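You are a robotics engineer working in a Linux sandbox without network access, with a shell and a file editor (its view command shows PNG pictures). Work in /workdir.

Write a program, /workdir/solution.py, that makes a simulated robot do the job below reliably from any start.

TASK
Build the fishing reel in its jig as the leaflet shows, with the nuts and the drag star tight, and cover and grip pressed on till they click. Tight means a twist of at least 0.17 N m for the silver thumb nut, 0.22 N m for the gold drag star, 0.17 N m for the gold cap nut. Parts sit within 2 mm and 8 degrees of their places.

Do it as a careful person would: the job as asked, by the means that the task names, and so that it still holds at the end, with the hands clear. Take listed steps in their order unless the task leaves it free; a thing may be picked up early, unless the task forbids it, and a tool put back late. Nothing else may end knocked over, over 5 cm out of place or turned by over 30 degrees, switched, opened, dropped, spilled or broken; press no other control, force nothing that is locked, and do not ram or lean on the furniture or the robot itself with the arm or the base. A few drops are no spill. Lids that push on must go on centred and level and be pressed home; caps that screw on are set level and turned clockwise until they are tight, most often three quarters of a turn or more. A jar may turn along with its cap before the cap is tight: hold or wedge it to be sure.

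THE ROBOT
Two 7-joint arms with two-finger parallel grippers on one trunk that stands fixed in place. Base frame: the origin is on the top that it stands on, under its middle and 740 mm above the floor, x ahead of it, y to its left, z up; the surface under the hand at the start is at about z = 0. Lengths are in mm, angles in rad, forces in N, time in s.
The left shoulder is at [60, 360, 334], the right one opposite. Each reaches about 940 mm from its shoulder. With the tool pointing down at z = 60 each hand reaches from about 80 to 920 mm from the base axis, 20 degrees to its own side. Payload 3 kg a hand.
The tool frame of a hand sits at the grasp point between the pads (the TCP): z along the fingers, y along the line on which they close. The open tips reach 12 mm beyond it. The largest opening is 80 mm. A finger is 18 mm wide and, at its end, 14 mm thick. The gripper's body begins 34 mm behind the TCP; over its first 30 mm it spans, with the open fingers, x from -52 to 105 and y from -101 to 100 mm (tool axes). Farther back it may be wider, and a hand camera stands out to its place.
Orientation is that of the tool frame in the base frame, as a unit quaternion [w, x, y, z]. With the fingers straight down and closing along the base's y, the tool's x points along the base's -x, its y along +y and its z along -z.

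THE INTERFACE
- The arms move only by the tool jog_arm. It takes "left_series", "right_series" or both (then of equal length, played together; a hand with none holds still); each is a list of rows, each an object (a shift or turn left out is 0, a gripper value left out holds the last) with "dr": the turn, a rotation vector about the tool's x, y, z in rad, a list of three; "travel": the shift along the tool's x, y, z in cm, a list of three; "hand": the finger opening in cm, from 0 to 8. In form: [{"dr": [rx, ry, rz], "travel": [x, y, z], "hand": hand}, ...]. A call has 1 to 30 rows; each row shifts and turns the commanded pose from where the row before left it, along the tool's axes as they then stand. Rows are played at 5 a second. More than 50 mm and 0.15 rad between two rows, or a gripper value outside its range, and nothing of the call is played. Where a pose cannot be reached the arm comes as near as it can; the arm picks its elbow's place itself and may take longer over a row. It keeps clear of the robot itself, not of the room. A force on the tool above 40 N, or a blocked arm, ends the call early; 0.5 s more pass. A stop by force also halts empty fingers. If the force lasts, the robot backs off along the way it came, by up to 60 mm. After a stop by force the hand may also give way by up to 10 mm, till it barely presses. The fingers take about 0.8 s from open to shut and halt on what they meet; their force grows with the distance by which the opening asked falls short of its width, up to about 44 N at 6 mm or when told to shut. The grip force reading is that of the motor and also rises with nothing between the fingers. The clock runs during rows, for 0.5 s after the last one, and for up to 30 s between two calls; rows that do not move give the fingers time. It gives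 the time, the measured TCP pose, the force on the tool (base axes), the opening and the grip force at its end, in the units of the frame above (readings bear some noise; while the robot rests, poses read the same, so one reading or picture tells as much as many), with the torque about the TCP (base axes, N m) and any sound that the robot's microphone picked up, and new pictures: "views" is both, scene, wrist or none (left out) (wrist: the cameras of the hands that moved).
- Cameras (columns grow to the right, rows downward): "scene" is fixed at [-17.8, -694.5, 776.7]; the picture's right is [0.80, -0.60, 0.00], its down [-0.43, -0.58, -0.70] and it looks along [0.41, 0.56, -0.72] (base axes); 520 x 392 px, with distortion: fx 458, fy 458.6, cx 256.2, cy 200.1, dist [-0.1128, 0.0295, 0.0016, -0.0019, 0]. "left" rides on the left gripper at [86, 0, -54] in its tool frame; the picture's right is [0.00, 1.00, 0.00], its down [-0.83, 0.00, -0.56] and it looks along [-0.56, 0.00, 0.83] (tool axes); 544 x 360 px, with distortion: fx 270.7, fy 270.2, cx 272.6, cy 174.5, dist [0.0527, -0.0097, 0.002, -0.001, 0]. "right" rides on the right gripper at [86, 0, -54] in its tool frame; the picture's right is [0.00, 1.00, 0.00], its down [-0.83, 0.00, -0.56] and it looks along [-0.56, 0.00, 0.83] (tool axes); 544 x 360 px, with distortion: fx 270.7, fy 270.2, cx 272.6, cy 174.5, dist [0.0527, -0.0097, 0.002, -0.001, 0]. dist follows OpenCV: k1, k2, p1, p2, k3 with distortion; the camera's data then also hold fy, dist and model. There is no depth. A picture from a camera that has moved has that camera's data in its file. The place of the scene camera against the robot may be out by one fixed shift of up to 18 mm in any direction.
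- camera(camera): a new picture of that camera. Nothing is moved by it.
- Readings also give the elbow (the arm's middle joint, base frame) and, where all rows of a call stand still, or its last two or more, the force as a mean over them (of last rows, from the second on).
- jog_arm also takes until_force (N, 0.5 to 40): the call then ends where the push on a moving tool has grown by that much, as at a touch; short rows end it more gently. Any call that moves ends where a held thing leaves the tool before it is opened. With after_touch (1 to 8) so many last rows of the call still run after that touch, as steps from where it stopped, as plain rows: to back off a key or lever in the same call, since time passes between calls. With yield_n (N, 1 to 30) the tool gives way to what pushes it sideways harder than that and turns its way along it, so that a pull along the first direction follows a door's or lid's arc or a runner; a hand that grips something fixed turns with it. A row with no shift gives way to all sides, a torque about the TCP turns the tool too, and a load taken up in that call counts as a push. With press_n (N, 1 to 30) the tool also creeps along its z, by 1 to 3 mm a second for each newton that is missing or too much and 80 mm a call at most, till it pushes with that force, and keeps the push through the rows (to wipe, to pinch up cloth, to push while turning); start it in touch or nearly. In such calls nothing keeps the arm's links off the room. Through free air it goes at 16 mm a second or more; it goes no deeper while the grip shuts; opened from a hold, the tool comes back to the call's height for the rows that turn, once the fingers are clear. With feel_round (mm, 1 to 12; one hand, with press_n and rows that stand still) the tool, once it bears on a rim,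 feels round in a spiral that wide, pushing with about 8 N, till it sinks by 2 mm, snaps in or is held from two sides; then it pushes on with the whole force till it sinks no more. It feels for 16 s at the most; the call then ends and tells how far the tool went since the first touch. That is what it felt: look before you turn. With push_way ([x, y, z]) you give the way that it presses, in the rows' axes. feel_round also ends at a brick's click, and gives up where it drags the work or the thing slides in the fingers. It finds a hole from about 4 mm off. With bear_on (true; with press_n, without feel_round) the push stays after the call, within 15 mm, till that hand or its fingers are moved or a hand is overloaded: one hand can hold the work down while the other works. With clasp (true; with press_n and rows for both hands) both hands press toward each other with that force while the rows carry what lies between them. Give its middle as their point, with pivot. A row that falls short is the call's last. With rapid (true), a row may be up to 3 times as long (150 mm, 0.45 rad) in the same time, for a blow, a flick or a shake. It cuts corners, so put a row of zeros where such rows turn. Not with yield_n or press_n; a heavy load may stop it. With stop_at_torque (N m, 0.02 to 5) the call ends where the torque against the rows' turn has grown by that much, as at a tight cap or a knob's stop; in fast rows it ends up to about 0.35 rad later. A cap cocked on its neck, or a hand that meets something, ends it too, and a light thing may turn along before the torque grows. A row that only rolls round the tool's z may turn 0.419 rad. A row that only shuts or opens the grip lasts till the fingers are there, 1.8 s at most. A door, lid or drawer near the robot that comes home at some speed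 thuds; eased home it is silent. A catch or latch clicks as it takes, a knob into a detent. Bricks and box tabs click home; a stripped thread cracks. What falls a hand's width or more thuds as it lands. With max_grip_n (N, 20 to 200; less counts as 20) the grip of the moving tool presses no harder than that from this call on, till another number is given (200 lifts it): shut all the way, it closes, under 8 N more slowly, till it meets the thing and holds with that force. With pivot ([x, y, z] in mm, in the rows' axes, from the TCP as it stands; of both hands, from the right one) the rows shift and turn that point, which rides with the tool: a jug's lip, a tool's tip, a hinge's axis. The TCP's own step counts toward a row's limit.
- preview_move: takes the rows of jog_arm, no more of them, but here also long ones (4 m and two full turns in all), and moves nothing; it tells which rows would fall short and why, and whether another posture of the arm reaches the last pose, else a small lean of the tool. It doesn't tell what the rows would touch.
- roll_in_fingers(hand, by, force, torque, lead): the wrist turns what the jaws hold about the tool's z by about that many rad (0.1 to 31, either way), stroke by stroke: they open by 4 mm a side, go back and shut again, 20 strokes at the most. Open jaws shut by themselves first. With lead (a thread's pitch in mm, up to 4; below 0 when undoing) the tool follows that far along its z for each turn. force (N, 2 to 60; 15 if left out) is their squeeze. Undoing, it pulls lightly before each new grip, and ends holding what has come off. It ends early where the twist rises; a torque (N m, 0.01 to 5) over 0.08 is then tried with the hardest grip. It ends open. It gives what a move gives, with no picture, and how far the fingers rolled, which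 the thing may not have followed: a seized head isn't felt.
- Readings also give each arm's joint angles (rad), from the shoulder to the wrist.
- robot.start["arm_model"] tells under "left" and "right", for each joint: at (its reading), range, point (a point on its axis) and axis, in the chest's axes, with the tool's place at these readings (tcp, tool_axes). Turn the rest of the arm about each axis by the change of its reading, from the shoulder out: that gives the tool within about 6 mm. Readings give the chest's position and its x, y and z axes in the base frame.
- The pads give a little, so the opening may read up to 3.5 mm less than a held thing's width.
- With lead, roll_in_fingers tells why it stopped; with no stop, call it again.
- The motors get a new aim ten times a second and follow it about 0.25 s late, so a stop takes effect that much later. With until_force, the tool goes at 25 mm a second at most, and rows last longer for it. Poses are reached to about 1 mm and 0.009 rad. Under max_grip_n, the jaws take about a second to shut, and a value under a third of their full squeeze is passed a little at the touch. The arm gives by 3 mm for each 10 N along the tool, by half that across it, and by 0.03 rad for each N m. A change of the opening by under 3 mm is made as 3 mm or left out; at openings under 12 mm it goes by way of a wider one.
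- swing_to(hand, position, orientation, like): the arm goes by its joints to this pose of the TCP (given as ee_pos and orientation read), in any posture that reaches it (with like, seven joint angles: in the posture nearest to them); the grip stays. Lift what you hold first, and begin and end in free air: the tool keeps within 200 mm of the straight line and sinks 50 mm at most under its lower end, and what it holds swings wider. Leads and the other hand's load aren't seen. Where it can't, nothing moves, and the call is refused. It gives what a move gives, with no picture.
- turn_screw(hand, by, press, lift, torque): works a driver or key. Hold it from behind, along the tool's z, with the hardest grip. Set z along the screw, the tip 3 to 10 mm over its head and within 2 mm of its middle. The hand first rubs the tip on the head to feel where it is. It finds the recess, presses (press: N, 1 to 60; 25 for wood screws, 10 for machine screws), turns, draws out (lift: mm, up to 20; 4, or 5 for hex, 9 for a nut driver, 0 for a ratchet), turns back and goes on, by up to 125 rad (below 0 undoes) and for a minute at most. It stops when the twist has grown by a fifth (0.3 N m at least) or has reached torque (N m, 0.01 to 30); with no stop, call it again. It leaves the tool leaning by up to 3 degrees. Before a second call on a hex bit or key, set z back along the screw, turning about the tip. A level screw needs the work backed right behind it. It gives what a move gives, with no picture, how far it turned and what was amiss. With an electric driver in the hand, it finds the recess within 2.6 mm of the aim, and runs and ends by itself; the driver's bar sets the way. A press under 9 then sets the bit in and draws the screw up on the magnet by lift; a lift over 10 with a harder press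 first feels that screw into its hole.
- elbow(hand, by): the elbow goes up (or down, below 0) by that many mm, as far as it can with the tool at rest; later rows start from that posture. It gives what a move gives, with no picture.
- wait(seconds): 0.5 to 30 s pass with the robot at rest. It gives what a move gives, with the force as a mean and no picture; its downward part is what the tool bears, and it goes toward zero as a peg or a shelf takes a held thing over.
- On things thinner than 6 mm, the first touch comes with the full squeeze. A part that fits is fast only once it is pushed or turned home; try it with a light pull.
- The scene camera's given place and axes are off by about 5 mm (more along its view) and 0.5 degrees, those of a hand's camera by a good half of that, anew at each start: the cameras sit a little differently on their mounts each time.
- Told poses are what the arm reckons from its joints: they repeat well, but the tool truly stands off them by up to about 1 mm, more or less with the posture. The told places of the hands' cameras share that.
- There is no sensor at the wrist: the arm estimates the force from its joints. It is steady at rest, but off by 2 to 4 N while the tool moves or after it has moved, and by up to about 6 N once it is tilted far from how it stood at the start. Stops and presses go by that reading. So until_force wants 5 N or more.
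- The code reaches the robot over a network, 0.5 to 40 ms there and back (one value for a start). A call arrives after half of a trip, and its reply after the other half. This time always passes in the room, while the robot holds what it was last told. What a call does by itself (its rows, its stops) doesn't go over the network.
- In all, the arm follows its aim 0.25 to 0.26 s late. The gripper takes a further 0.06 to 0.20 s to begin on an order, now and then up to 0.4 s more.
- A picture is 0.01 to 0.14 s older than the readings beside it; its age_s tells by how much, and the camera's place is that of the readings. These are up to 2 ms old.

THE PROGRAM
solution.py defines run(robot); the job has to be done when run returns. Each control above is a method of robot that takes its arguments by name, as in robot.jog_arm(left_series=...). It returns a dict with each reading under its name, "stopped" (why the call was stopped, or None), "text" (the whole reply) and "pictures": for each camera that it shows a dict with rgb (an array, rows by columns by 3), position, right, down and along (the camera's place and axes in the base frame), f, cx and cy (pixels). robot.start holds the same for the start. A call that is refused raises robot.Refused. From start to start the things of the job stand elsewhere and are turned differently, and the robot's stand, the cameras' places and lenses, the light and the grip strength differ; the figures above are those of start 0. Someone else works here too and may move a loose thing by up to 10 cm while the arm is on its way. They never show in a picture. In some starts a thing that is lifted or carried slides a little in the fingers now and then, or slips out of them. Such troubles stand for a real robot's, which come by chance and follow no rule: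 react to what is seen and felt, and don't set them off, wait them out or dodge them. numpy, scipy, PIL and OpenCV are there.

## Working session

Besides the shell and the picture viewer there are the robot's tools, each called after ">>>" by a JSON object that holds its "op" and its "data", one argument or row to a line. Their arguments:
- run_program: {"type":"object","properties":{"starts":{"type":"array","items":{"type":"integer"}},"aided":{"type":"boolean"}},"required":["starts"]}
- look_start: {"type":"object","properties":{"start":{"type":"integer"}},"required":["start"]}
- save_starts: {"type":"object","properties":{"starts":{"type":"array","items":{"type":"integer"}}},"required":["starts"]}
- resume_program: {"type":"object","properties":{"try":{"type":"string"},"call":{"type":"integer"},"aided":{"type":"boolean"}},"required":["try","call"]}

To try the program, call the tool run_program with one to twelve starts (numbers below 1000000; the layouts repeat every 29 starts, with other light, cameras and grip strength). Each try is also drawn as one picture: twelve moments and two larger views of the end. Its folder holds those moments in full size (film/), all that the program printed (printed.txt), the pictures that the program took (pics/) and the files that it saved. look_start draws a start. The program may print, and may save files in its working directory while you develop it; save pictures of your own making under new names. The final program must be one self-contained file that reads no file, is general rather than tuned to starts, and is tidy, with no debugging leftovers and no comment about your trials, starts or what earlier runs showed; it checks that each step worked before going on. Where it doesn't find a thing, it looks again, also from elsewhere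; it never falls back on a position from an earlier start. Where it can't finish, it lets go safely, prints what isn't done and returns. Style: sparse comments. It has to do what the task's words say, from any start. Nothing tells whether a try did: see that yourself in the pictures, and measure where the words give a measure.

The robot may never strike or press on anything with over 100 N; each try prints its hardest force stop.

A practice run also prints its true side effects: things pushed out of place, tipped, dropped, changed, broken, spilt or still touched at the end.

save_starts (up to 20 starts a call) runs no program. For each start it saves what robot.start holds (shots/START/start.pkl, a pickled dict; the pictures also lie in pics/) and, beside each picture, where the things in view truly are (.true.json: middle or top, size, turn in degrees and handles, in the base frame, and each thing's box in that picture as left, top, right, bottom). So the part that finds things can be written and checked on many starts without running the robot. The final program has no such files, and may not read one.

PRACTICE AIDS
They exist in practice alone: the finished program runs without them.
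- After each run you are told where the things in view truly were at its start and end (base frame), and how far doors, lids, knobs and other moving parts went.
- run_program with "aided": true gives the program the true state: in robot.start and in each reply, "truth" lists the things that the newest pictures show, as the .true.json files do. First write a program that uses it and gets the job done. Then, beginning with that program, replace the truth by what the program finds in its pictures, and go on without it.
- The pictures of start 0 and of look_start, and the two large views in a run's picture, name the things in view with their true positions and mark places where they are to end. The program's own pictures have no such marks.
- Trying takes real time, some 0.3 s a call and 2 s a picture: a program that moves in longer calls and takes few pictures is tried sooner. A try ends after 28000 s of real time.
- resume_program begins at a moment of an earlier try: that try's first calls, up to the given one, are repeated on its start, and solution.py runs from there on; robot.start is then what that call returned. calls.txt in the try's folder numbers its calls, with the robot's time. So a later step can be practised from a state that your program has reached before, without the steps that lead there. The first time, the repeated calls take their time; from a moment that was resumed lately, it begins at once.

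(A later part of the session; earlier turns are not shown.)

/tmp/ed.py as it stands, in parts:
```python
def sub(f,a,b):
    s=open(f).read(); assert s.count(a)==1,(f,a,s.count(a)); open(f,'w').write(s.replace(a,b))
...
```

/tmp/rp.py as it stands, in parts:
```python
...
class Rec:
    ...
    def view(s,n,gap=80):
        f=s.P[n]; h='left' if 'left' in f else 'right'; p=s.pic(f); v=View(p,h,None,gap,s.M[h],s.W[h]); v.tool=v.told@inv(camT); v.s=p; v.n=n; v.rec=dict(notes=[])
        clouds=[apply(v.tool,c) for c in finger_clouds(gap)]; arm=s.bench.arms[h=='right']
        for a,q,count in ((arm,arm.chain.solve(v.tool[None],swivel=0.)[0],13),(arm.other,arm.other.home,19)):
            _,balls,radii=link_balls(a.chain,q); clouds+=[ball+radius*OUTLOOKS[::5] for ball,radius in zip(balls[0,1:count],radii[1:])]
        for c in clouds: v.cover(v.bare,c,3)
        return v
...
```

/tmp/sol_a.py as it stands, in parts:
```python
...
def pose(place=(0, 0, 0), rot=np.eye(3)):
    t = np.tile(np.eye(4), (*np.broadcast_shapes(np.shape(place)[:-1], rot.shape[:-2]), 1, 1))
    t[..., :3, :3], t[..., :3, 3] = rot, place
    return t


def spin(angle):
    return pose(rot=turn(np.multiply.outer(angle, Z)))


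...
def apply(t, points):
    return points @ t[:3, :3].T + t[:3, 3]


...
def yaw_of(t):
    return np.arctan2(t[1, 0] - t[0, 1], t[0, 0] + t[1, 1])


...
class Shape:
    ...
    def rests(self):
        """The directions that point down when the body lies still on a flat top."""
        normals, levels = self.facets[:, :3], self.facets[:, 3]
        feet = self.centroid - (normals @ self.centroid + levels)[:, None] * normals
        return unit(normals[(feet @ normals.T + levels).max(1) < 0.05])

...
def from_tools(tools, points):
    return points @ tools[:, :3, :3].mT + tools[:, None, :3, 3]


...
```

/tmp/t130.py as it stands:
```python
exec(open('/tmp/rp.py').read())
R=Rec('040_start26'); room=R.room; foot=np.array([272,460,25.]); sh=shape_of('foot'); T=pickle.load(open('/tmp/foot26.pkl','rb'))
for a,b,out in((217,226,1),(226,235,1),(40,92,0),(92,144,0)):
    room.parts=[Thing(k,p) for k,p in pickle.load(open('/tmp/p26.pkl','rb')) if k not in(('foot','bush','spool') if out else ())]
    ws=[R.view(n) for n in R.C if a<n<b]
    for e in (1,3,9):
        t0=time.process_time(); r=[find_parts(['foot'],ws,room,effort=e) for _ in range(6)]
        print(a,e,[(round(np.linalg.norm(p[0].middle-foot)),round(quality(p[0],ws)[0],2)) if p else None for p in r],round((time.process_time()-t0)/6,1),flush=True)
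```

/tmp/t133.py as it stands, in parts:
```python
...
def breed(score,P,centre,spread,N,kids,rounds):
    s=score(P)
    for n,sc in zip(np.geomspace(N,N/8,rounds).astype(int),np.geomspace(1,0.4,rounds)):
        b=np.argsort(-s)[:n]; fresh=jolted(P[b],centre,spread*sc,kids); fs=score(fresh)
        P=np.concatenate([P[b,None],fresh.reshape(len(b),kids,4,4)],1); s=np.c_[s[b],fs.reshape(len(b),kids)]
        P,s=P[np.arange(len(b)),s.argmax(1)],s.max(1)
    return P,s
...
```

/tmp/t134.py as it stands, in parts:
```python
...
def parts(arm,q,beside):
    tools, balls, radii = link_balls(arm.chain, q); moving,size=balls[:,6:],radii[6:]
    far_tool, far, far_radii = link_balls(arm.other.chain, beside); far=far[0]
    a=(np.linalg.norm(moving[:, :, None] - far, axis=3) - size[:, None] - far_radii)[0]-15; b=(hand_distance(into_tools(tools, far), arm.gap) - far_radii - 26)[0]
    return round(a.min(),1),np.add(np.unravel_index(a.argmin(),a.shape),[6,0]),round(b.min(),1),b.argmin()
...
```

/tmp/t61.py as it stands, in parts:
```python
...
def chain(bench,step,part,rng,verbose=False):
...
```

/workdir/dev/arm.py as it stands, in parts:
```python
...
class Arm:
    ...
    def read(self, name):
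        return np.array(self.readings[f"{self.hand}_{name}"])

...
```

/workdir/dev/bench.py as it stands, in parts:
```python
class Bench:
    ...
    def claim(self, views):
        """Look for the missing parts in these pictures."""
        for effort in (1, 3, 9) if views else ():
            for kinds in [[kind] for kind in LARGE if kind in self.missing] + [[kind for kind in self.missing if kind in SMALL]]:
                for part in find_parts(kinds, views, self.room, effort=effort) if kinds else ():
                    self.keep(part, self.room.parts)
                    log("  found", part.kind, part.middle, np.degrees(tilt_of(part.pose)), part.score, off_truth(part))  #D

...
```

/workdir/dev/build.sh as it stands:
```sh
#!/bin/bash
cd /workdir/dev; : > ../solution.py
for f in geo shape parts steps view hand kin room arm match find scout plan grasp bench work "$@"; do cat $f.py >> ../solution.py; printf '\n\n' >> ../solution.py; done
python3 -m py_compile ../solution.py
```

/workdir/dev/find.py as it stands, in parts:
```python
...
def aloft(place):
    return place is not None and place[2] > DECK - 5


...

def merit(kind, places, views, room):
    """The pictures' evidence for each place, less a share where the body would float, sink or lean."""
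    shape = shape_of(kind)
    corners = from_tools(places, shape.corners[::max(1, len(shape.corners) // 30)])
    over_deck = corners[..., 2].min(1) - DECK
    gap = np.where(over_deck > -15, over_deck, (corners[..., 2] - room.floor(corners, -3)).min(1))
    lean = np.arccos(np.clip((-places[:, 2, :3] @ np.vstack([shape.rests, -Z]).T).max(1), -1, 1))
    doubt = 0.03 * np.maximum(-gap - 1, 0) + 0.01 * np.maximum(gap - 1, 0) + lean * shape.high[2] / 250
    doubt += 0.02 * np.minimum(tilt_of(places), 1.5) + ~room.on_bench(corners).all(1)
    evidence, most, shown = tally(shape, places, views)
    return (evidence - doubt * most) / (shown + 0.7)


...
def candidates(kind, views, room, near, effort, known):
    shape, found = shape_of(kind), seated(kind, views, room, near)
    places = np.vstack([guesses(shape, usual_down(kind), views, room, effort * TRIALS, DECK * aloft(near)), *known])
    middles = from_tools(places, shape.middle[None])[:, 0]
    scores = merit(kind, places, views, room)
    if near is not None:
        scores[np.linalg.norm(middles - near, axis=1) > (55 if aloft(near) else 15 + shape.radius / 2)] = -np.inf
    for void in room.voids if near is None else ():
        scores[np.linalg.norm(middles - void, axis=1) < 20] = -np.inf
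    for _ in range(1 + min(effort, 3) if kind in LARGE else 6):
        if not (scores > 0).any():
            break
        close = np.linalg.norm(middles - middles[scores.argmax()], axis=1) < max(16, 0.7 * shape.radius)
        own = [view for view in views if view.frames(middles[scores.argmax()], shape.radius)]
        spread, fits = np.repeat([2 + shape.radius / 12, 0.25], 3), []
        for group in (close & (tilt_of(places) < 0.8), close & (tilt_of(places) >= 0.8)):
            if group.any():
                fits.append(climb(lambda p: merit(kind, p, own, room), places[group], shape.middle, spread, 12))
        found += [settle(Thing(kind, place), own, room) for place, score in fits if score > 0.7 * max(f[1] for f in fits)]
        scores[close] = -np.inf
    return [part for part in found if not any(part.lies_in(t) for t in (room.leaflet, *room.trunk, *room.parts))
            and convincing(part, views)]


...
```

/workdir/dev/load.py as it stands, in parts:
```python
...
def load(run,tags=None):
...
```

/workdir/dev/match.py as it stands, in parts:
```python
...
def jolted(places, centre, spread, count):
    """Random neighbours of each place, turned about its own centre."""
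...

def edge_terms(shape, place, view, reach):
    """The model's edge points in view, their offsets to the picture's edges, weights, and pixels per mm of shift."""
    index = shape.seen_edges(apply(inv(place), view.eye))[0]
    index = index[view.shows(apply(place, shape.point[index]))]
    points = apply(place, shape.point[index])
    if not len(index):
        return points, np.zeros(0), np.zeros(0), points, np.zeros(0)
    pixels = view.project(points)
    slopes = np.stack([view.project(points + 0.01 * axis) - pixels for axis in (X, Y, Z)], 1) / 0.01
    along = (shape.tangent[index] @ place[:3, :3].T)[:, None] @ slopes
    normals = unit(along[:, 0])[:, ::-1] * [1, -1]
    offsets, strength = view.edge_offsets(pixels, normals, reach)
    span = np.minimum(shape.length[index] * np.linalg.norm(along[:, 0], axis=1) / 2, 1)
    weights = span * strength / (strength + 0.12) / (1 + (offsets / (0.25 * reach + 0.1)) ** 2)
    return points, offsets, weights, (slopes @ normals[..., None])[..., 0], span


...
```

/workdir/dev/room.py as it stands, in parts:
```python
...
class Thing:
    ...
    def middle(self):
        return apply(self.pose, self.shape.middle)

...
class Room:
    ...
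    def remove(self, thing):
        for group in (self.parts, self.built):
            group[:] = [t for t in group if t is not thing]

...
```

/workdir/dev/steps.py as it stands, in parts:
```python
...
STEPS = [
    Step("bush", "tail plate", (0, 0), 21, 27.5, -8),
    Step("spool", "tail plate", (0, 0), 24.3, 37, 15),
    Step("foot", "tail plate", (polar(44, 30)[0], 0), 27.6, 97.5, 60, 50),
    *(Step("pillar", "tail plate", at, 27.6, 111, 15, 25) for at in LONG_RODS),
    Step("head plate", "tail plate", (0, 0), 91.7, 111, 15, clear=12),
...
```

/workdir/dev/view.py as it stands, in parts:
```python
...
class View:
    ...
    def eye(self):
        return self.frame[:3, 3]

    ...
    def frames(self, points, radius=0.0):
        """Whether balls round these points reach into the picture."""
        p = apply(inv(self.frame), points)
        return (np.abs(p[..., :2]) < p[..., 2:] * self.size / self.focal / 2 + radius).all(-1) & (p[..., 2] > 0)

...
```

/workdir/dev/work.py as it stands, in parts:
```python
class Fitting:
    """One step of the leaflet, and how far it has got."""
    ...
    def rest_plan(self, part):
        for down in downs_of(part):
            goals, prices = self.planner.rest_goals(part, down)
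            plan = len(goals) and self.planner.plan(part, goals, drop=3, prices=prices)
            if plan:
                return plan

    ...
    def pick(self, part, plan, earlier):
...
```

```bash
cd /workdir/dev; cat /tmp/ed.py; cat > /tmp/e1.py <<'EOF'
exec(open('/tmp/ed.py').read())
sub('match.py','''def edge_terms(''','''def breed(score, places, centre, spread):
    """Improve many of the places side by side, each from its own neighbours."""
    scores = score(places)
    for count, scale in zip(np.geomspace(300, 38, 8).astype(int), np.geomspace(1, 0.4, 8)):
        best = np.argsort(-scores)[:count]
        fresh = jolted(places[best], centre, scale * spread, 12)
        places = np.concatenate([places[best, None], fresh.reshape(-1, 12, 4, 4)], 1)
        scores = np.c_[scores[best], score(fresh).reshape(-1, 12)]
        places, scores = places[np.arange(len(best)), scores.argmax(1)], scores.max(1)
    return places


def edge_terms(''')
sub('find.py','''def merit(kind, places, views, room):''','''def merit(kind, places, views, room, hope=0.0):''')
sub('find.py','''    return (evidence - doubt * most) / (shown + 0.7)''','''    return (evidence + (hope - doubt) * most) / (shown + 0.7)''')
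sub('find.py','''    middles = from_tools(places, shape.middle[None])[:, 0]
    scores = merit(kind, places, views, room)
''','''    spread = np.repeat([2 + shape.radius / 12, 0.25], 3)
    if effort > 1 and not aloft(near):
        places = np.vstack([places, breed(lambda p: merit(kind, p, views, room, 0.6), places, shape.middle, spread)])
    middles = from_tools(places, shape.middle[None])[:, 0]
    scores = merit(kind, places, views, room)
''')
sub('find.py','''        own = [view for view in views if view.frames(middles[scores.argmax()], shape.radius)]
        spread, fits = np.repeat([2 + shape.radius / 12, 0.25], 3), []
''','''        own, fits = [view for view in views if view.frames(middles[scores.argmax()], shape.radius)], []
''')
sub('bench.py','(1, 3, 9)','(1, 3, 3)')
EOF
python3 /tmp/e1.py; ./build.sh devlib devrun; sed -i 's/for e in (1,3,9)/for e in (1,3)/' /tmp/t130.py; time python3 /tmp/t130.py
```

```text
def sub(f,a,b):
    s=open(f).read(); assert s.count(a)==1,(f,a,s.count(a)); open(f,'w').write(s.replace(a,b))
def between(f,a,b,new):
    s=open(f).read(); i=s.index(a); j=s.index(b,i) if b else len(s); open(f,'w').write(s[:i]+new+s[j:])
217 1 [None, None, None, None, None, None] 0.7
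217 3 [None, (1, 0.47), (1, 0.48), None, None, (3, 0.3)] 2.8
226 1 [None, None, None, None, None, None] 0.4
226 3 [(1, 0.46), (1, 0.39), (1, 0.46), (1, 0.46), (1, 0.43), (1, 0.46)] 3.3
40 1 [None, None, None, None, None, None] 1.2
40 3 [(1, 0.33), (1, 0.39), (1, 0.41), (1, 0.42), (1, 0.39), (1, 0.36)] 7.8
92 1 [None, None, None, None, None, None] 1.2
92 3 [(1, 0.36), (1, 0.38), (2, 0.38), (1, 0.39), (1, 0.41), None] 7.0
real	2m28.442s
user	2m33.748s
sys	0m0.364s
```

```bash
cd /workdir/dev; cat grasp.py scout.py steps.py; cat /tmp/t61.py; cat /tmp/t134.py
```

```text
# How far the hand moves with a sideways push on a thread, in mm for each newton.
GIVE = np.array([0.1, 0.1, 0])


class Hand(Arm):
    """An arm, and what it does with its fingers."""

    def close_on(self, kind, width, force=GENTLE):
        self.grip(0, force)
        if not -3.5 < self.gap - width < 2:
            raise Trouble(f"the {kind} is not held as it should be")

    def come_to_grip(self, kind, tool, width, force=GENTLE):
        self.move(shifted(tool, Z * 30), shifted(tool, Z * 12), until_force=12)
        self.jog(tool, step=3, until_force=8)
        if self.tool[2, 3] - tool[2, 3] > 2.5:
            raise Trouble(f"something is in the way at the {kind}")
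        self.close_on(kind, width, force)

    def take(self, part, hold, width):
        """Come down on the part, grip it, and see how it sits between the pads."""
        tool = part.pose @ hold
        self.come_to_grip(part.kind, tool, width)
        log("  gap", self.gap, width, self.read("finger_force"), (inv(tool) @ self.tool)[:3, 3], self.read("contact_force"))  #D
        self.room.remove(part)
        held = inv(self.tool) @ part.pose
        self.load, self.load_gap, self.load_down = part, self.gap, -tool[2, :3]
        self.load_pose = self.load_seen = shifted(held, Y * (inv(hold)[1, 3] - held[1, 3]))
        view = self.look()
        if part.kind == "head plate":
            view.screen([])
            turned = turned_to_holes(view.tool @ self.load_pose, [view], SHAFT, np.arange(-15, 15.1, 0.5))
            log("  holes", np.degrees(yaw_of(turned @ inv(view.tool @ self.load_pose))))  #D
            self.load_pose = self.load_seen = inv(view.tool) @ turned
        self.load_seen = self.sight_load(view, np.outer([-2, -1, 1, 2], Z), 0)

    def sight_load(self, view, shifts, doubt):
        """Where the picture shows the load: as last seen, or after one of the shifts."""
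        shape, spread, reaches = self.load.shape, (0.5, 0.3, 1, 0.003, 0.04, 0.003), (3, 2, 1.5, 1.5)
        view.screen([])
        guesses = view.tool @ shifted(self.load_seen, shifts)
        guesses = [view.tool @ self.load_seen, *guesses[np.argsort(-total(shape, guesses, [view]))[:3]]]
        fits = [refine(shape, guess, [view], spread, reaches, 0.01, axes=view.tool) for guess in guesses]
        marks = [likeness(self.load.kind, fit, [view]) - doubt * (k > 0) for k, fit in enumerate(fits)]
        DEV["marks"] = marks  #D
        return inv(view.tool) @ fits[np.argmax(marks)]

    def has_slid(self, view):
        """Whether the picture shows the load to have slid between the pads, as by its weight; if so, follow it."""
        shape, ways = self.load.shape, unit(np.array([self.load_down, -view.tool[2, :3]]) * [1, 0, 1])
        seen = self.sight_load(view, np.vstack([np.outer(np.arange(2, 13), way) for way in ways]), 0.1)
        before, now = (apply(view.tool @ place, shape.corners) for place in (self.load_seen, seen))
        shift, pixels = (np.linalg.norm(d, axis=1).mean() for d in (now - before, view.project(now) - view.project(before)))
        log("   held", (now - before).mean(0) @ view.tool[:3, :3], "px", pixels, DEV["marks"], "true", off_truth(Thing(self.load.kind, view.tool @ self.load_pose), view.tool))  #D
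        note(view, "held", [Thing(self.load.kind, view.tool @ seen)])  #D
        if shift < 2 or pixels < 3:
            return False
        log("   SLID")  #D
        self.load_pose, self.load_seen = seen @ inv(self.load_seen) @ self.load_pose, seen
        return True

    def pushed_back(self):
        """How far a picture shows the load to have been pushed up between the pads."""
        seen = self.sight_load(self.look(), np.outer(np.arange(-8, 0), Z), 0.1)
        rise = apply(self.load_seen, self.load.shape.middle)[2] - apply(seen, self.load.shape.middle)[2]
        log("   pushed back", rise, DEV["marks"])  #D
        return rise * (rise > 1.1)

    def let_go(self, height):
        """Open the fingers a little, and rise to the height."""
        self.load = None
        self.grip(max(self.gap + 7, 13))
        self.jog(shifted(self.aim, Z * max(10, height - self.aim[2, 3])), step=12, until_force=15)

    def withdraw(self):
        rises = np.arange(0, 151, 30)
        rise = rises[(np.minimum(self.tool_room(shifted(self.tool, rises[:, None] * Z)), 13) - rises / 100).argmax()]
        if rise:
            self.jog(shifted(self.aim, Z * rise), step=10, until_force=15)

    def lowest_hover(self, tool, q, rise):
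        """The lowest free place over the tool pose, and the posture for it."""
        tools = shifted(tool, (rise + np.arange(0, 130, 8.0))[:, None] * Z)
        joints, slack = self.chain.solve(tools, q, rounds=20)
        ok = (self.free_room(joints, self.other.home) > 12) & (slack > 0.03)
        best = ok.argmax() if ok.any() else max((slack > 0.03).sum() - 1, 0)
        return tools[best], joints[best]

    def hover_over(self, tool, q, rise):
        hover, q = self.lowest_hover(tool, q, rise)
        self.other.park()
        self.travel(q, hover)

    def lower(self, height):
        """Go straight down to the height, or till the load bears on something."""
        for _ in range(12):
            reply = self.jog(shifted(self.aim, Z * (height - self.aim[2, 3])), step=2, until_force=8)  #D-reply
            level = self.tool[2, 3]
            log("   lower", level - height, self.read("contact_force"), bool(reply["stopped"]), heard(reply))  #D
            if level < height + 1:
                break
            self.jog(shifted(self.aim, Z * (level - 2.5 - self.aim[2, 3])), step=1.25)
            if self.tool[2, 3] > level - 1:
                break

    def feel(self, centre):
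        """Bear lightly on the rim and circle outward until the load sinks."""
        level, angles = self.tool[2, 3], np.sqrt(np.arange(20, 1000, 14.0))
        spiral = centre + np.c_[np.cos(angles), np.sin(angles)] * angles[:, None] * 0.1
        for arc in np.array_split(spiral, len(spiral) // 3):
            self.jog(*pose(np.c_[arc, np.full(len(arc), level - 2.2)], self.aim[:3, :3]))
            if self.tool[2, 3] < level - 1.1:
                log("   felt", self.tool[:2, 3] - centre, self.read("contact_force"))  #D
                self.jog(pose([*self.tool[:2, 3], level - 2.2], self.aim[:3, :3]))
                return True
        log("   felt nothing")  #D
        self.jog(pose([*centre, level - 1], self.aim[:3, :3]), step=1)
        return False

    def press(self, top, gap):
        """Push on the point with upright fingertips until it clicks."""
        tool = pose(top + Z * 12, align(self.aim[:3, 2], -Z) @ self.aim[:3, :3])
        self.grip(gap)
        self.hover_over(tool, self.joints, 30)
        self.move(shifted(tool, Z * 12), until_force=10)
        self.jog(tool, step=3, until_force=7)
        pushes = 0
        for _ in range(20):
            reply = self.jog(shifted(self.aim, -Z))
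            log("   press", self.tool[:3, 3] - tool[:3, 3], self.read("contact_force"), heard(reply), reply["stopped"])  #D
            pushes += self.clicks > 0
            if pushes > 2 or reply["stopped"] or self.read("contact_force")[2] > 33:
                break
        self.jog(shifted(self.aim, Z * 45), step=10)

    def leeway(self, part, hold, gap):
        """The angles, clockwise round the part, between which the open hand is free to turn."""
        angles = deg(np.arange(-216, 217, 8))
        q, slack = self.chain.rolled(self.joints, angles)
        free = (slack > 0.45) & (self.link_room(q, self.other.joints) > 2)
        free &= self.room.hand_room(part.pose @ spin(-angles) @ hold, gap, self.room.points([part]))[0] > 3
        spans = ndimage.label(free | (np.abs(angles - STROKE / 2) < STROKE / 2 + 0.01))[0]
        angles = angles[spans == spans[len(angles) // 2]]
        return max(angles[0], angles[-1] - 3 * STROKE), angles[-1]

    def roll(self, part, hold, start, end, pace, **options):
        """Turn round the part from one (angle, height) to another; returns where it ended, and whether by a stop."""
        angles, heights = np.linspace(start, end, int(abs(end[0] - start[0]) / pace) + 2)[1:].T
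        arc = shifted(part.pose @ spin(-angles) @ hold, Z * heights[:, None])
        pivot = (inv(hold)[:3, 3] * [1, 1, 0]).tolist()
        stopped = bool(self.jog(*arc, twist=0.45, pivot=pivot, rapid=pace > 0.15, **options)["stopped"])
        return np.array([end[0] + yaw_of(arc[-1] @ inv(self.tool)), end[1]]), stopped

    def wrench(self, part, hold, start, end):
        """Turn a star in short pushes; it is tight when its arms begin to roll out from between the pads."""
        gap, stages = self.gap, np.linspace(start, end, int((end[0] - start[0]) / 0.145) + 2)
        for last, stage in zip(stages, stages[1:]):
            at = self.roll(part, hold, last, stage, 0.15)[0]
            log("    push", np.degrees(at[0]), self.gap, self.read("finger_force"), self.read("torque")[2])  #D
            if self.gap < gap - 1.1:
                return at, True
        return at, False

    def grip_anew(self, part, hold, start, end, width, force):
        """Open, turn back and grip again. A sideways push while it grips shows where the thread's axis really is."""
        pushes = self.read("contact_force")
        self.grip(1.3 * width)
        pushes -= self.read("contact_force")
        part.pose = shifted(part.pose, pushes * GIVE)
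        if self.roll(part, hold, start, end, 0.42)[1] or self.link_room(self.joints, self.other.joints)[0] < -15:
            raise Trouble(f"the hand cannot turn round the {part.kind}")
        self.aim, idle = shifted(self.aim, (self.tool - self.aim)[:3, 3] / 2), self.read("contact_force")
        self.close_on(part.kind, width, force)
        part.pose = shifted(part.pose, (self.read("contact_force") - idle) * GIVE)
        DEV["side"] = pushes[:2], (self.read("contact_force") - idle)[:2]  #D

    def screw(self, part, hold, width):
        """Run the part down its thread in quick strokes, then tighten it till the pads slip. Returns whether that was felt."""
        (pitch, force), (low, high) = THREADS[part.kind], self.leeway(part, hold, 1.3 * width)
        lead, first, at = pitch / TURN, part.pose, np.array([0, (self.tool - part.pose @ hold)[2, 3]])
        needed, turned, stops = TURN * (6 if at[1] > 4.5 * pitch else at[1] / pitch - 0.7), 0.0, 0
        log("  screw", np.degrees([low, high]), at[1], self.joints)  #D
        while turned < needed + TURN * (3 if stops < 5 else 0.4):
            easy = max(needed - 0.3 * TURN - turned, 0)
            start = np.array([low + ((turned - low + 0.05) % STROKE - 0.1) * (part.kind in SPINS), lead * max(needed - turned, 0)])
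            end = start + max(min(high - start[0], easy if easy > 0.1 else STROKE), 0.3) * np.array([1, -lead - 0.2])
            self.grip_anew(part, hold, at, start, width, GENTLE if easy > 0.1 else force)
            if np.linalg.norm((part.pose - first)[:3, 3]) > 5:
                raise Trouble(f"the {part.kind} does not keep to its axis")
            if easy > 0.1:
                at, stopped = self.roll(part, hold, start, end, 0.42)
            elif part.kind in SPINS:
                at, stopped = self.wrench(part, hold, start, end)
                if stopped:
                    log("   tight at", (turned + at[0] - start[0]) / TURN, peek(self, part.kind, True))  #D
                    return True
            else:
                at, stopped = self.roll(part, hold, start, end, 0.13, **({"stop_at_torque": 0.28} if stops < 3 else {}))
                stops += stopped or stops >= 3
            turned += max(at[0] - start[0], 0.02)
            log("   stroke", np.degrees(start[0]), np.degrees(at[0] - start[0]), stopped, turned / TURN, self.gap, self.read("finger_force"), DEV["side"], (part.pose - first)[:2, 3], self.read("torque")[2], (self.tool - part.pose @ hold)[2, 3], peek(self, part.kind, easy <= 0.1 or turned < 5))  #D
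        return stops >= 3
class Scout:
    """Chooses where the hand cameras look from."""

    def __init__(self, arms, room):
        self.arms, self.room = arms, room

    def sees(self, arm, q, tools, points, screens):
        """For each tool pose, which points its camera has in free view."""
        eyes = from_tools(tools, CAMERA[None])
        p = into_tools(tools, points) - CAMERA
        depth = p @ CAMERA_AXIS
        down = p @ np.cross(CAMERA_AXIS, Y)
        seen = (np.abs(p[..., 1]) < 0.9 * depth) & (down > -0.58 * depth) & (down < 0.24 * depth)
        _, own, radii = link_balls(arm.chain, q)
        far = link_balls(arm.other.chain, arm.other.home)[1][0]
        ways = unit(points - eyes)
        for ball, radius in [*zip(own[:, :11].swapaxes(0, 1), radii), *zip(far[:6], radii)]:
            to_ball = ball.reshape(-1, 1, 3) - eyes
            along = np.clip((to_ball * ways).sum(2), 0, np.linalg.norm(points - eyes, axis=2))
            seen &= np.linalg.norm(to_ball - along[..., None] * ways, axis=2) > radius
        for thing in screens:
            back = inv(thing.pose)
            for row, eye in zip(seen, eyes):
                row[row] = ~thing.shape.hides(apply(back, points[row]), apply(back, eye[0]))
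        return seen

    def stances(self, arm, tools, swivels):
        """Those of the tool poses that the arm can take, with postures and costs."""
        q, cost = arm.postures(tools, swivels)
        ok = np.isfinite(cost)
        if ok.any():
            ok[ok] = arm.free_room(q[ok], arm.other.home) > 12
        return tools[ok], q[ok], cost[ok], ok

    def bench_cells(self):
        cells = np.array(list(product(range(35, 630, 30), range(-570, 700, 30), [10.0])))
        keep = (self.room.wall_distance(cells) > 10) & (np.linalg.norm(cells[:, :2], axis=1) > 65)
        for arm in self.arms:
            keep &= np.linalg.norm((cells - arm.chain.point[0])[:, :2], axis=1) > 105
        beside = apply(inv(self.room.leaflet.pose), cells)
        return cells[keep & self.room.on_bench(cells) & ((beside[:, 0] < -5) | (np.abs(beside[:, 2]) > 215))]

    def survey(self, times=2, offset=0.0):
        """Pictures that show each spot of the bench so many times."""
        cells, options, seen = self.bench_cells(), [], []
        for arm in self.arms:
            targets = product(np.arange(120, 560, 85) + offset, arm.side * (np.arange(-40, 560, 85) + offset), [0])
            tools = np.vstack([view_poses(t, [310], [3, 22], range(0, 360, 45)) for t in np.array(list(targets))])
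            tools, q, cost, _ = self.stances(arm, tools, (0.0,))
            ways = from_tools(tools, CAMERA[None]) - cells
            clear = self.sees(arm, q, tools, cells, [self.room.leaflet, *self.room.trunk])
            seen.append(clear & (np.linalg.norm(ways, axis=2) < 430))
            options += zip([arm] * len(q), tools, q, cost)
        seen, costs = np.vstack(seen), np.array([o[3] for o in options])
        eyes = np.array([apply(o[1], CAMERA) for o in options])
        wanted, chosen = np.full(len(cells), times), []
        while True:
            gain = seen @ np.maximum(wanted, 0) ** 0.5 / (1 + costs / 3)
            best = gain.argmax()
            if gain[best] < 1.5:
                break
            chosen.append(options[best])
            wanted -= seen[best]
            seen[np.linalg.norm(eyes - eyes[best], axis=1) < 70] &= ~seen[best]
        views = []
        while chosen:
            arm, tool, q, _ = chosen.pop(int(np.argmin([np.linalg.norm(o[2] - o[0].joints) + 9 * o[0].side for o in chosen])))
            views += self.look_from(arm, tool, q)
        return views

    def look_from(self, arm, tool, q):
        try:
            arm.other.park()
            arm.travel(q, tool)
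        except Trouble:
            arm.mind_load()
            return []
        return [arm.look()]

    def look_at(self, target, distance=150, earlier=(), slope=15, arms=None, without=()):
        """A close picture of the target, from another side than the earlier ones."""
        target, options = np.array(target, float), []
        distances, slopes = distance + np.array([0, 40, 90, 170]), np.clip(slope + np.array([0, -14, 14]), 0, 55)
        tools = view_poses(target, distances, slopes, range(0, 360, 30))
        price = np.array([0.7 * i + 0.3 * (j > 0) + 0.25 * RANDOM.random() for i, j, _ in product(range(4), range(3), range(12))])
        ways = unit(from_tools(tools, CAMERA[None])[:, 0] - target)
        for view in earlier:
            price += 6 * np.maximum(0, deg(45) - np.arccos(np.clip(ways @ unit(view.eye - target), -1, 1)))
        rim = target + np.vstack([12 * np.eye(3), -12 * np.eye(3)[:2]])
        screens = [t for t in self.room.things(without) if np.linalg.norm(t.middle - target) < 120 + t.shape.radius]
        for arm in arms or self.arms:
            free, q, cost, ok = self.stances(arm, tools, (0.0, 0.7, -0.7))
            if len(q):
                hidden = 1 - self.sees(arm, q, free, rim, screens).mean(1)
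                cost += price[ok] + 6 * hidden + 0.15 * np.linalg.norm(q - arm.joints, axis=1)
                options += [(c + 0.4 * (not arm.other.parked), arm, t, p) for c, t, p in zip(cost, free, q)]
        for _, arm, tool, q in sorted(options, key=lambda o: o[0])[:4]:
            for view in self.look_from(arm, tool, q):
                return [view]
        return []
# A line along which the pads may close on a part, and the directions from which they may do so.
Site = namedtuple("Site", "at width low high azimuths cost", defaults=((0,), 0.0))
AROUND, ACROSS, LENGTHWISE = tuple(range(0, 360, 20)), (0, 180), (70, 90, 110, 250, 270, 290)
SITES = {
    "bush": [Site((0, 0), 22, 6.7, 16)],
    "spool": [Site((0, 0), 6.2, 72, 91), Site((0, 0), 71, 65, 67, cost=3)],
    "pillar": [Site((0, 0), 13, 40, 64)],
    "foot": [Site((0, 0), 57, 40, 64, ACROSS), *(Site(at, 13, 44, 64, AROUND, 4) for at in TUBES)],
    "head plate": [Site(SHAFT, 12, 25, 57, LENGTHWISE), Site(SHAFT, 12, 25, 57, AROUND, 3)],
    "nut": [Site((0, 0), 25, 4, 14)],
    "gear": [Site((0, 0), 34, 0, 10)],
    "pinion": [Site((0, 0), 13.6, 0, 12)],
    "black washer": [Site((0, 0), 30, 0, 2.5)],
    "steel washer": [Site((0, 0), 30, 0, 3)],
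    "sleeve": [Site((0, 0), 18, 2, 17)],
    "cover": [Site((0, 0), 43, 5, 25, ACROSS), Site((0, 0), 43, 5, 25, (20, 160, 200, 340), 1),
              Site((7.5, 0), 57, 5, 25, LENGTHWISE, 4)],
    "star": [Site((7, 0), 52, 2, 10.7, ACROSS)],
    "crank": [*(Site((x, 0), 18, 0, 8, ACROSS, abs(x - 14) / 15) for x in (14, 0, 32)), Site(PIN, 5.6, 10, 29, AROUND, 9)],
    "cap": [Site((0, 0), 24.8, 0, 10.3)],
    "grip": [Site((0, 0), 26.8, 8, 28)],
}
SPINS = {"foot": 1, "head plate": 1, "cover": 1, "crank": 1, "star": 5}
REVERSIBLE = ("pillar", "foot", "gear", "pinion", "black washer", "steel washer")

# The leaflet's steps. Heights of the part's underside over the bench: where it ends, and where it meets its host's rim.
# It comes down from `clear` mm over that rim, with the hand leaning by about `lean`, and may fall the last `drop` mm.
Step = namedtuple("Step", "kind host at seat entry lean drop finish clear", defaults=(0, 0, None, 8))
STEPS = [
    Step("bush", "tail plate", (0, 0), 21, 27.5, -8),
    Step("spool", "tail plate", (0, 0), 24.3, 37, 15),
    Step("foot", "tail plate", (polar(44, 30)[0], 0), 27.6, 97.5, 60, 50),
    *(Step("pillar", "tail plate", at, 27.6, 111, 15, 25) for at in LONG_RODS),
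    Step("head plate", "tail plate", (0, 0), 91.7, 111, 15, clear=12),
    *(Step("nut", "frame", at, DECK, 110.5, finish="screw") for at in LONG_RODS),
    Step("pinion", "frame", (0, 0), DECK, 116, 30, 3),
    Step("gear", "frame", SHAFT, DECK, 150, 30, 20),
    Step("black washer", "frame", SHAFT, 111.7, 150, 30, 15),
    Step("steel washer", "frame", SHAFT, 114.2, 150, 30, 15),
    Step("black washer", "frame", SHAFT, 117, 150, 30, 15),
    Step("sleeve", "frame", SHAFT, 119.5, 150, 30, 10),
    Step("cover", "frame", SHAFT, DECK, 116, 15, finish="click"),
    Step("star", "frame", SHAFT, 137, 150, finish="screw"),
    Step("crank", "frame", SHAFT, 150.7, 157.7, 15, clear=15),
    Step("cap", "frame", SHAFT, 158.7, 167.4, finish="screw"),
    Step("grip", "crank", PIN, 158.7, 180.2, finish="click"),
]

# Pitch, and the squeeze at which the pads slip on the part at nearly twice the twist that it needs.
THREADS = {"nut": (1.0, 44), "star": (1.25, 32), "cap": (1.0, 44)}


def usual_down(kind):
    return X if kind == "foot" else -Z


@cache
def twins(kind, spins=None):
    """The turns of a part's own frame that leave it looking the same."""
    turns = spin(np.linspace(0, TURN, spins or SPINS.get(kind, 36), endpoint=False))
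    flip = pose(Z * shape_of(kind).high[2], turn(X * np.pi))
    return np.vstack([turns, flip @ turns]) if kind in REVERSIBLE else turns
# planner on the true hard poses of the dev layouts and on random placements
import os,sys,json; os.makedirs('/tmp/dry',exist_ok=True); os.chdir('/tmp/dry')
exec(open('/workdir/solution.py').read())
def state(run,call): return pickle.load(open(f'/workdir/runs/{run}/state_{call:04d}.pkl','rb'))
def bench_at(st,step):
    """the first state of a run with the parts before `step` put on the reel"""
    bench=bench_of(object(),st); room=bench.room; tail=room.built[0]
    for sp in STEPS[:step]:
        host=next(t for t in room.built if t.kind==sp.host); p=[p for p in room.parts if p.kind==sp.kind][:1]
        for x in p: room.remove(x)
        at=apply(host.pose,np.array([*sp.at,0])); room.built.append(Thing('frame' if sp.kind=='head plate' else sp.kind,pose([*at[:2],sp.seat])@spin(yaw_of(host.pose))))
    return bench
def chain(bench,step,part,rng,verbose=False):
    f=Fitting(STEPS[step],bench); out=[]
    for i in range(5):
        t0=time.process_time()
        try: plan,direct=f.choose(part)
        except Trouble as e: out.append('FAIL'); return False,out
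        out.append(f"{'direct' if direct else 'rest'} c{plan.cost:.1f} {plan.arm.hand[0]} t{np.degrees(tilt_of(plan.goal)):.0f} lean{np.degrees(np.arcsin(plan.pick[2,0])):.0f} cpu{time.process_time()-t0:.0f}")
        if direct: return True,out
        arm=plan.arm; part.pose=plan.pick@inv(plan.hold); bench.room.remove(part); arm.load,arm.load_pose=part,inv(plan.hold)
        rd=arm.readings; rd[arm.hand+'_finger_gap']=plan.width; rd[arm.hand+'_ee_pos']=plan.pick[:3,3]; rd[arm.hand+'_orientation']=Rotation.from_matrix(plan.pick[:3,:3]).as_quat(scalar_first=True); rd[arm.hand+'_joint angles']=plan.pick_joints
        try: goal,q=f.planner.put_down(arm)
        except Trouble: out.append('NOPLACE'); arm.load=None; bench.room.parts.append(part); return False,out
        arm.load=None; bench.room.parts.append(part); f.regrasps+=1
        out[-1]+=f" -> t{np.degrees(tilt_of(goal)):.0f}"
        down=max(downs_of(part),key=lambda d:max(-(goal@tw)[2,:3]@d for tw in twins(part.kind,2 if part.kind not in SPINS else None)))
        tw=max(twins(part.kind,2 if part.kind not in SPINS else None),key=lambda tw:-(goal@tw)[2,:3]@down); goal=goal@tw
        c=apply(goal,part.shape.middle); P=pose(c,align(goal[:3,:3]@down,-Z))@pose(-c)@goal
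        P[2,3]+=bench.room.floor(c)-apply(P,part.shape.corners)[:,2].min(); part.pose=P
    return False,out
def first(run): return state(run,int(sorted(glob.glob(f'/workdir/runs/{run}/state_*.pkl'))[0][-8:-4]))
def drop(bench,part,down,rng,xy=None):
    room=bench.room; jy=room.jig.pose[1,3]; jx=room.jig.pose[0,3]; others=room.points([part]); T=cKDTree(others)
    for _ in range(999):
        P=spin(rng.uniform(0,7))@pose(rot=align(down,-Z)); c=np.array([jx+rng.uniform(-235,305),jy+rng.uniform(-520,520),0]) if xy is None else np.array([*xy,0.])
        P=shifted(P,c-apply(P,part.shape.middle)*[1,1,0]); C=apply(P,part.shape.corners); h=np.r_[room.floor(C,1),room.floor(C,-1)]
        if np.ptp(h) or h[0]>10: continue
        P[2,3]+=h[0]-C[:,2].min(); pts=apply(P,part.shape.shell); pts=pts[pts[:,2]>h[0]+4] if (pts[:,2]>h[0]+4).any() else pts+4*Z
        o=others[others[:,2]>h[0]+1]
        if xy is None and cKDTree(o[:,:2]).query(pts[:,:2])[0].min()<12: continue
        if any(np.linalg.norm((c-a.chain.point[0])[:2])<130 for a in bench.arms) and xy is None: continue
        if xy is None and (np.linalg.norm(c[:2])<110 or apply(inv(room.leaflet.pose),c)[0]>-20 and abs(apply(inv(room.leaflet.pose),c)[2])<230): continue
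        if xy is None:
            L=apply(inv(room.leaflet.pose),c); left=part.kind in('bush','spool','foot','head plate','nut','pillar')
            if not(-80<c[1]<570 if left else -480<c[1]<200) or L[0]>-25-part.shape.radius*0.6 and abs(L[2])<250+part.shape.radius: continue
        part.pose=P; return
    raise RuntimeError
if __name__=='__main__':
    rng=np.random.default_rng(int(os.environ.get('SEED',0)))
    for run,step,down,xy in (('027_start8',0,None,None),('027_start9',16,-Y,(443,-395)),('027_start0',18,None,None),('027_start14',18,None,None),('027_start5',13,None,None),('027_start5',6,None,None),('027_start5',7,None,None)):
        bench=bench_at(first(run),step); kind=STEPS[step].kind; ps=[p for p in bench.room.parts if p.kind==kind]
        if not ps: ps=[Thing(kind,np.eye(4))]; bench.room.parts+=ps
        part=ps[0]
        if down is not None: drop(bench,part,down,rng,xy)
        print(run,kind,part.middle,np.degrees(tilt_of(part.pose)).round(),*chain(bench,step,part,rng),flush=True)
exec(open('/tmp/t132.py').read().split("if __name__")[0])
others=room.points([nut]); print(arm.other.home, link_balls(arm.other.chain,arm.other.home)[1][0].round())
def parts(arm,q,beside):
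    tools, balls, radii = link_balls(arm.chain, q); moving,size=balls[:,6:],radii[6:]
    far_tool, far, far_radii = link_balls(arm.other.chain, beside); far=far[0]
    a=(np.linalg.norm(moving[:, :, None] - far, axis=3) - size[:, None] - far_radii)[0]-15; b=(hand_distance(into_tools(tools, far), arm.gap) - far_radii - 26)[0]
    return round(a.min(),1),np.add(np.unravel_index(a.argmin(),a.shape),[6,0]),round(b.min(),1),b.argmin()
for g in ([355,-10,0,20],[355,-8,0,15],[0,-8,0,15],[5,-8,0,15],[355,-15,0,20],[295,-8,-6,20]):
    T=nut.pose@spin(deg(g[0]))@pose(Z*9,turn(Y*deg(g[1])))@pose(g[2]*X+(g[3]-9)*Z,DOWN)
    print(g,pl.pick_costs(T[None],25,nut,others))
    for r in (0,20,45,80,120,160):
        q,s=arm.chain.solve(shifted(T,Z*r),swivel=0.); print('   ',r,s,arm.link_room(q,arm.other.home),parts(arm,q,arm.other.home),arm.tool_room(shifted(T,Z*r)[None]))
for d in (0,7,14):
    for a in bench.arms: a.daring=d
    print(d,pl.spots(nut,-Z)); f=Fitting(STEPS[7],bench)
    for a in bench.arms: a.daring=d
    print(f.rest_plan(nut))
```

```bash
cd /workdir/dev; cat > /tmp/t135.py <<'EOF'
exec(open('/tmp/rp.py').read())
def build(room,step):
    for sp in STEPS[:step]:
        host=next(t for t in room.built if t.kind==sp.host); p=[p for p in room.parts if p.kind==sp.kind][:1]
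        for x in p: room.remove(x)
        at=apply(host.pose,np.array([*sp.at,0])); room.built.append(Thing('frame' if sp.kind=='head plate' else sp.kind,pose([*at[:2],sp.seat])@spin(yaw_of(host.pose))))
def say(p): return p and (p.arm.hand,round(p.cost,1),np.degrees(np.arctan2(p.pick[1,0],p.pick[0,0])).round(),np.degrees(np.arcsin(p.pick[2,0])).round(),p.pick_joints)
if __name__=='__main__':
  R=Rec('040_start26'); room=R.room; bench=R.bench
  room.parts=[Thing(k,p) for k,p in pickle.load(open('/tmp/p26.pkl','rb')) if k!='foot']; build(room,2)
  foot=Thing('foot',pickle.load(open('/tmp/foot26.pkl','rb'))); room.parts.append(foot)
  try: print(chain(bench,2,foot,None))
  except Exception as e: print('foot',repr(e))
  for step in (0,5,7):
    R=Rec('040_start24'); room=R.room; bench=R.bench
    room.parts=[Thing(k,p) for k,p in pickle.load(open('/tmp/p24.pkl','rb'))]; build(room,step)
    nut=min((p for p in room.parts if p.kind=='nut'),key=lambda p:p.middle[0]); print(step,nut.middle,np.degrees(yaw_of(room.jig.pose)),room.mat)
    for q0 in (0,-0.4,-0.8) :
      for d in (0,7,14):
        f=Fitting(STEPS[7],bench); bench.arms[0].home=bench.arms[0].rests[0]+q0*np.eye(7)[0]
        for a in bench.arms: a.daring=d
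        t0=time.process_time(); print('  q0',q0,d,say(f.rest_plan(nut)),round(time.process_time()-t0,1),flush=True)
EOF
python3 /tmp/t135.py
```

```text
(True, ['direct c3.5 l t0 lean54 cpu2'])
0 [160.38 257.88   6.94] 0.05182857588318668 [[   0.   -449.58]
 [ 646.03  702.42]]Traceback (most recent call last):
  File "/tmp/t135.py", line 20, in <module>
    f=Fitting(STEPS[7],bench); bench.arms[0].home=bench.arms[0].rests[0]+q0*np.eye(7)[0]
  File "<string>", line 2019, in __init__
  File "<string>", line 730, in fitted
StopIteration
```

```bash
cd /workdir/dev; sed -i 's/f=Fitting(STEPS\[7\],bench)/f=Fitting(STEPS[0],bench)/' /tmp/t135.py; python3 /tmp/t135.py
```

```text
(True, ['direct c3.5 l t0 lean54 cpu2'])
0 [160.38 257.88   6.94] 0.05182857588318668 [[   0.   -449.58]
 [ 646.03  702.42]]
  q0 0 0 None 23.1
  q0 0 7 ('right', 3.9, -73.0, -15.0, array([ 1.4 ,  0.71,  0.04,  2.01,  0.45,  0.2 , -0.87])) 8.3
  q0 0 14 ('right', 2.9, -73.0, -15.0, array([ 1.4 ,  0.71,  0.04,  2.01,  0.45,  0.2 , -0.87])) 6.1
  q0 -0.4 0 None 15.3
  q0 -0.4 7 ('right', 3.4, -73.0, -15.0, array([ 1.4 ,  0.71,  0.04,  2.01,  0.45,  0.2 , -0.87])) 5.3
  q0 -0.4 14 ('right', 3.1, -73.0, -15.0, array([ 1.4 ,  0.71,  0.04,  2.01,  0.45,  0.2 , -0.87])) 6.7
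  q0 -0.8 0 None 13.5
  q0 -0.8 7 ('right', 3.6, -73.0, -15.0, array([ 1.4 ,  0.71,  0.04,  2.01,  0.45,  0.2 , -0.87])) 6.9
  q0 -0.8 14 ('right', 2.9, -63.0, -15.0, array([ 1.41,  0.72,  0.03,  1.98,  0.53,  0.26, -1.12])) 5.1
5 [160.38 257.88   6.94] 0.05182857588318668 [[   0.   -449.58]
 [ 646.03  702.42]]
  q0 0 0 None 20.0
  q0 0 7 None 19.4
  q0 0 14 ('right', 3.0, -13.0, -15.0, array([ 0.79,  0.87,  0.58,  1.87, -0.33,  0.56, -1.42])) 6.0
  q0 -0.4 0 None 22.7
  q0 -0.4 7 ('right', 3.5, -13.0, -15.0, array([ 0.79,  0.87,  0.58,  1.87, -0.33,  0.56, -1.42])) 6.5
  q0 -0.4 14 ('right', 3.2, -13.0, -15.0, array([ 0.79,  0.87,  0.58,  1.87, -0.33,  0.56, -1.42])) 7.5
  q0 -0.8 0 None 17.4
  q0 -0.8 7 None 27.0
  q0 -0.8 14 ('right', 3.5, -83.0, -15.0, array([ 1.39,  0.71,  0.04,  2.04,  0.3 ,  0.15, -0.56])) 7.4
7 [160.38 257.88   6.94] 0.05182857588318668 [[   0.   -449.58]
 [ 646.03  702.42]]
  q0 0 0 None 12.5
  q0 0 7 None 13.7
  q0 0 14 None 19.2
  q0 -0.4 0 None 12.5
  q0 -0.4 7 None 15.8
  q0 -0.4 14 None 20.3
  q0 -0.8 0 None 16.1
  q0 -0.8 7 None 16.6
  q0 -0.8 14 ('right', 4.9, -23.0, -8.0, array([ 1.39,  0.73,  0.  ,  1.89,  0.28,  0.5 , -1.59])) 7.3
```

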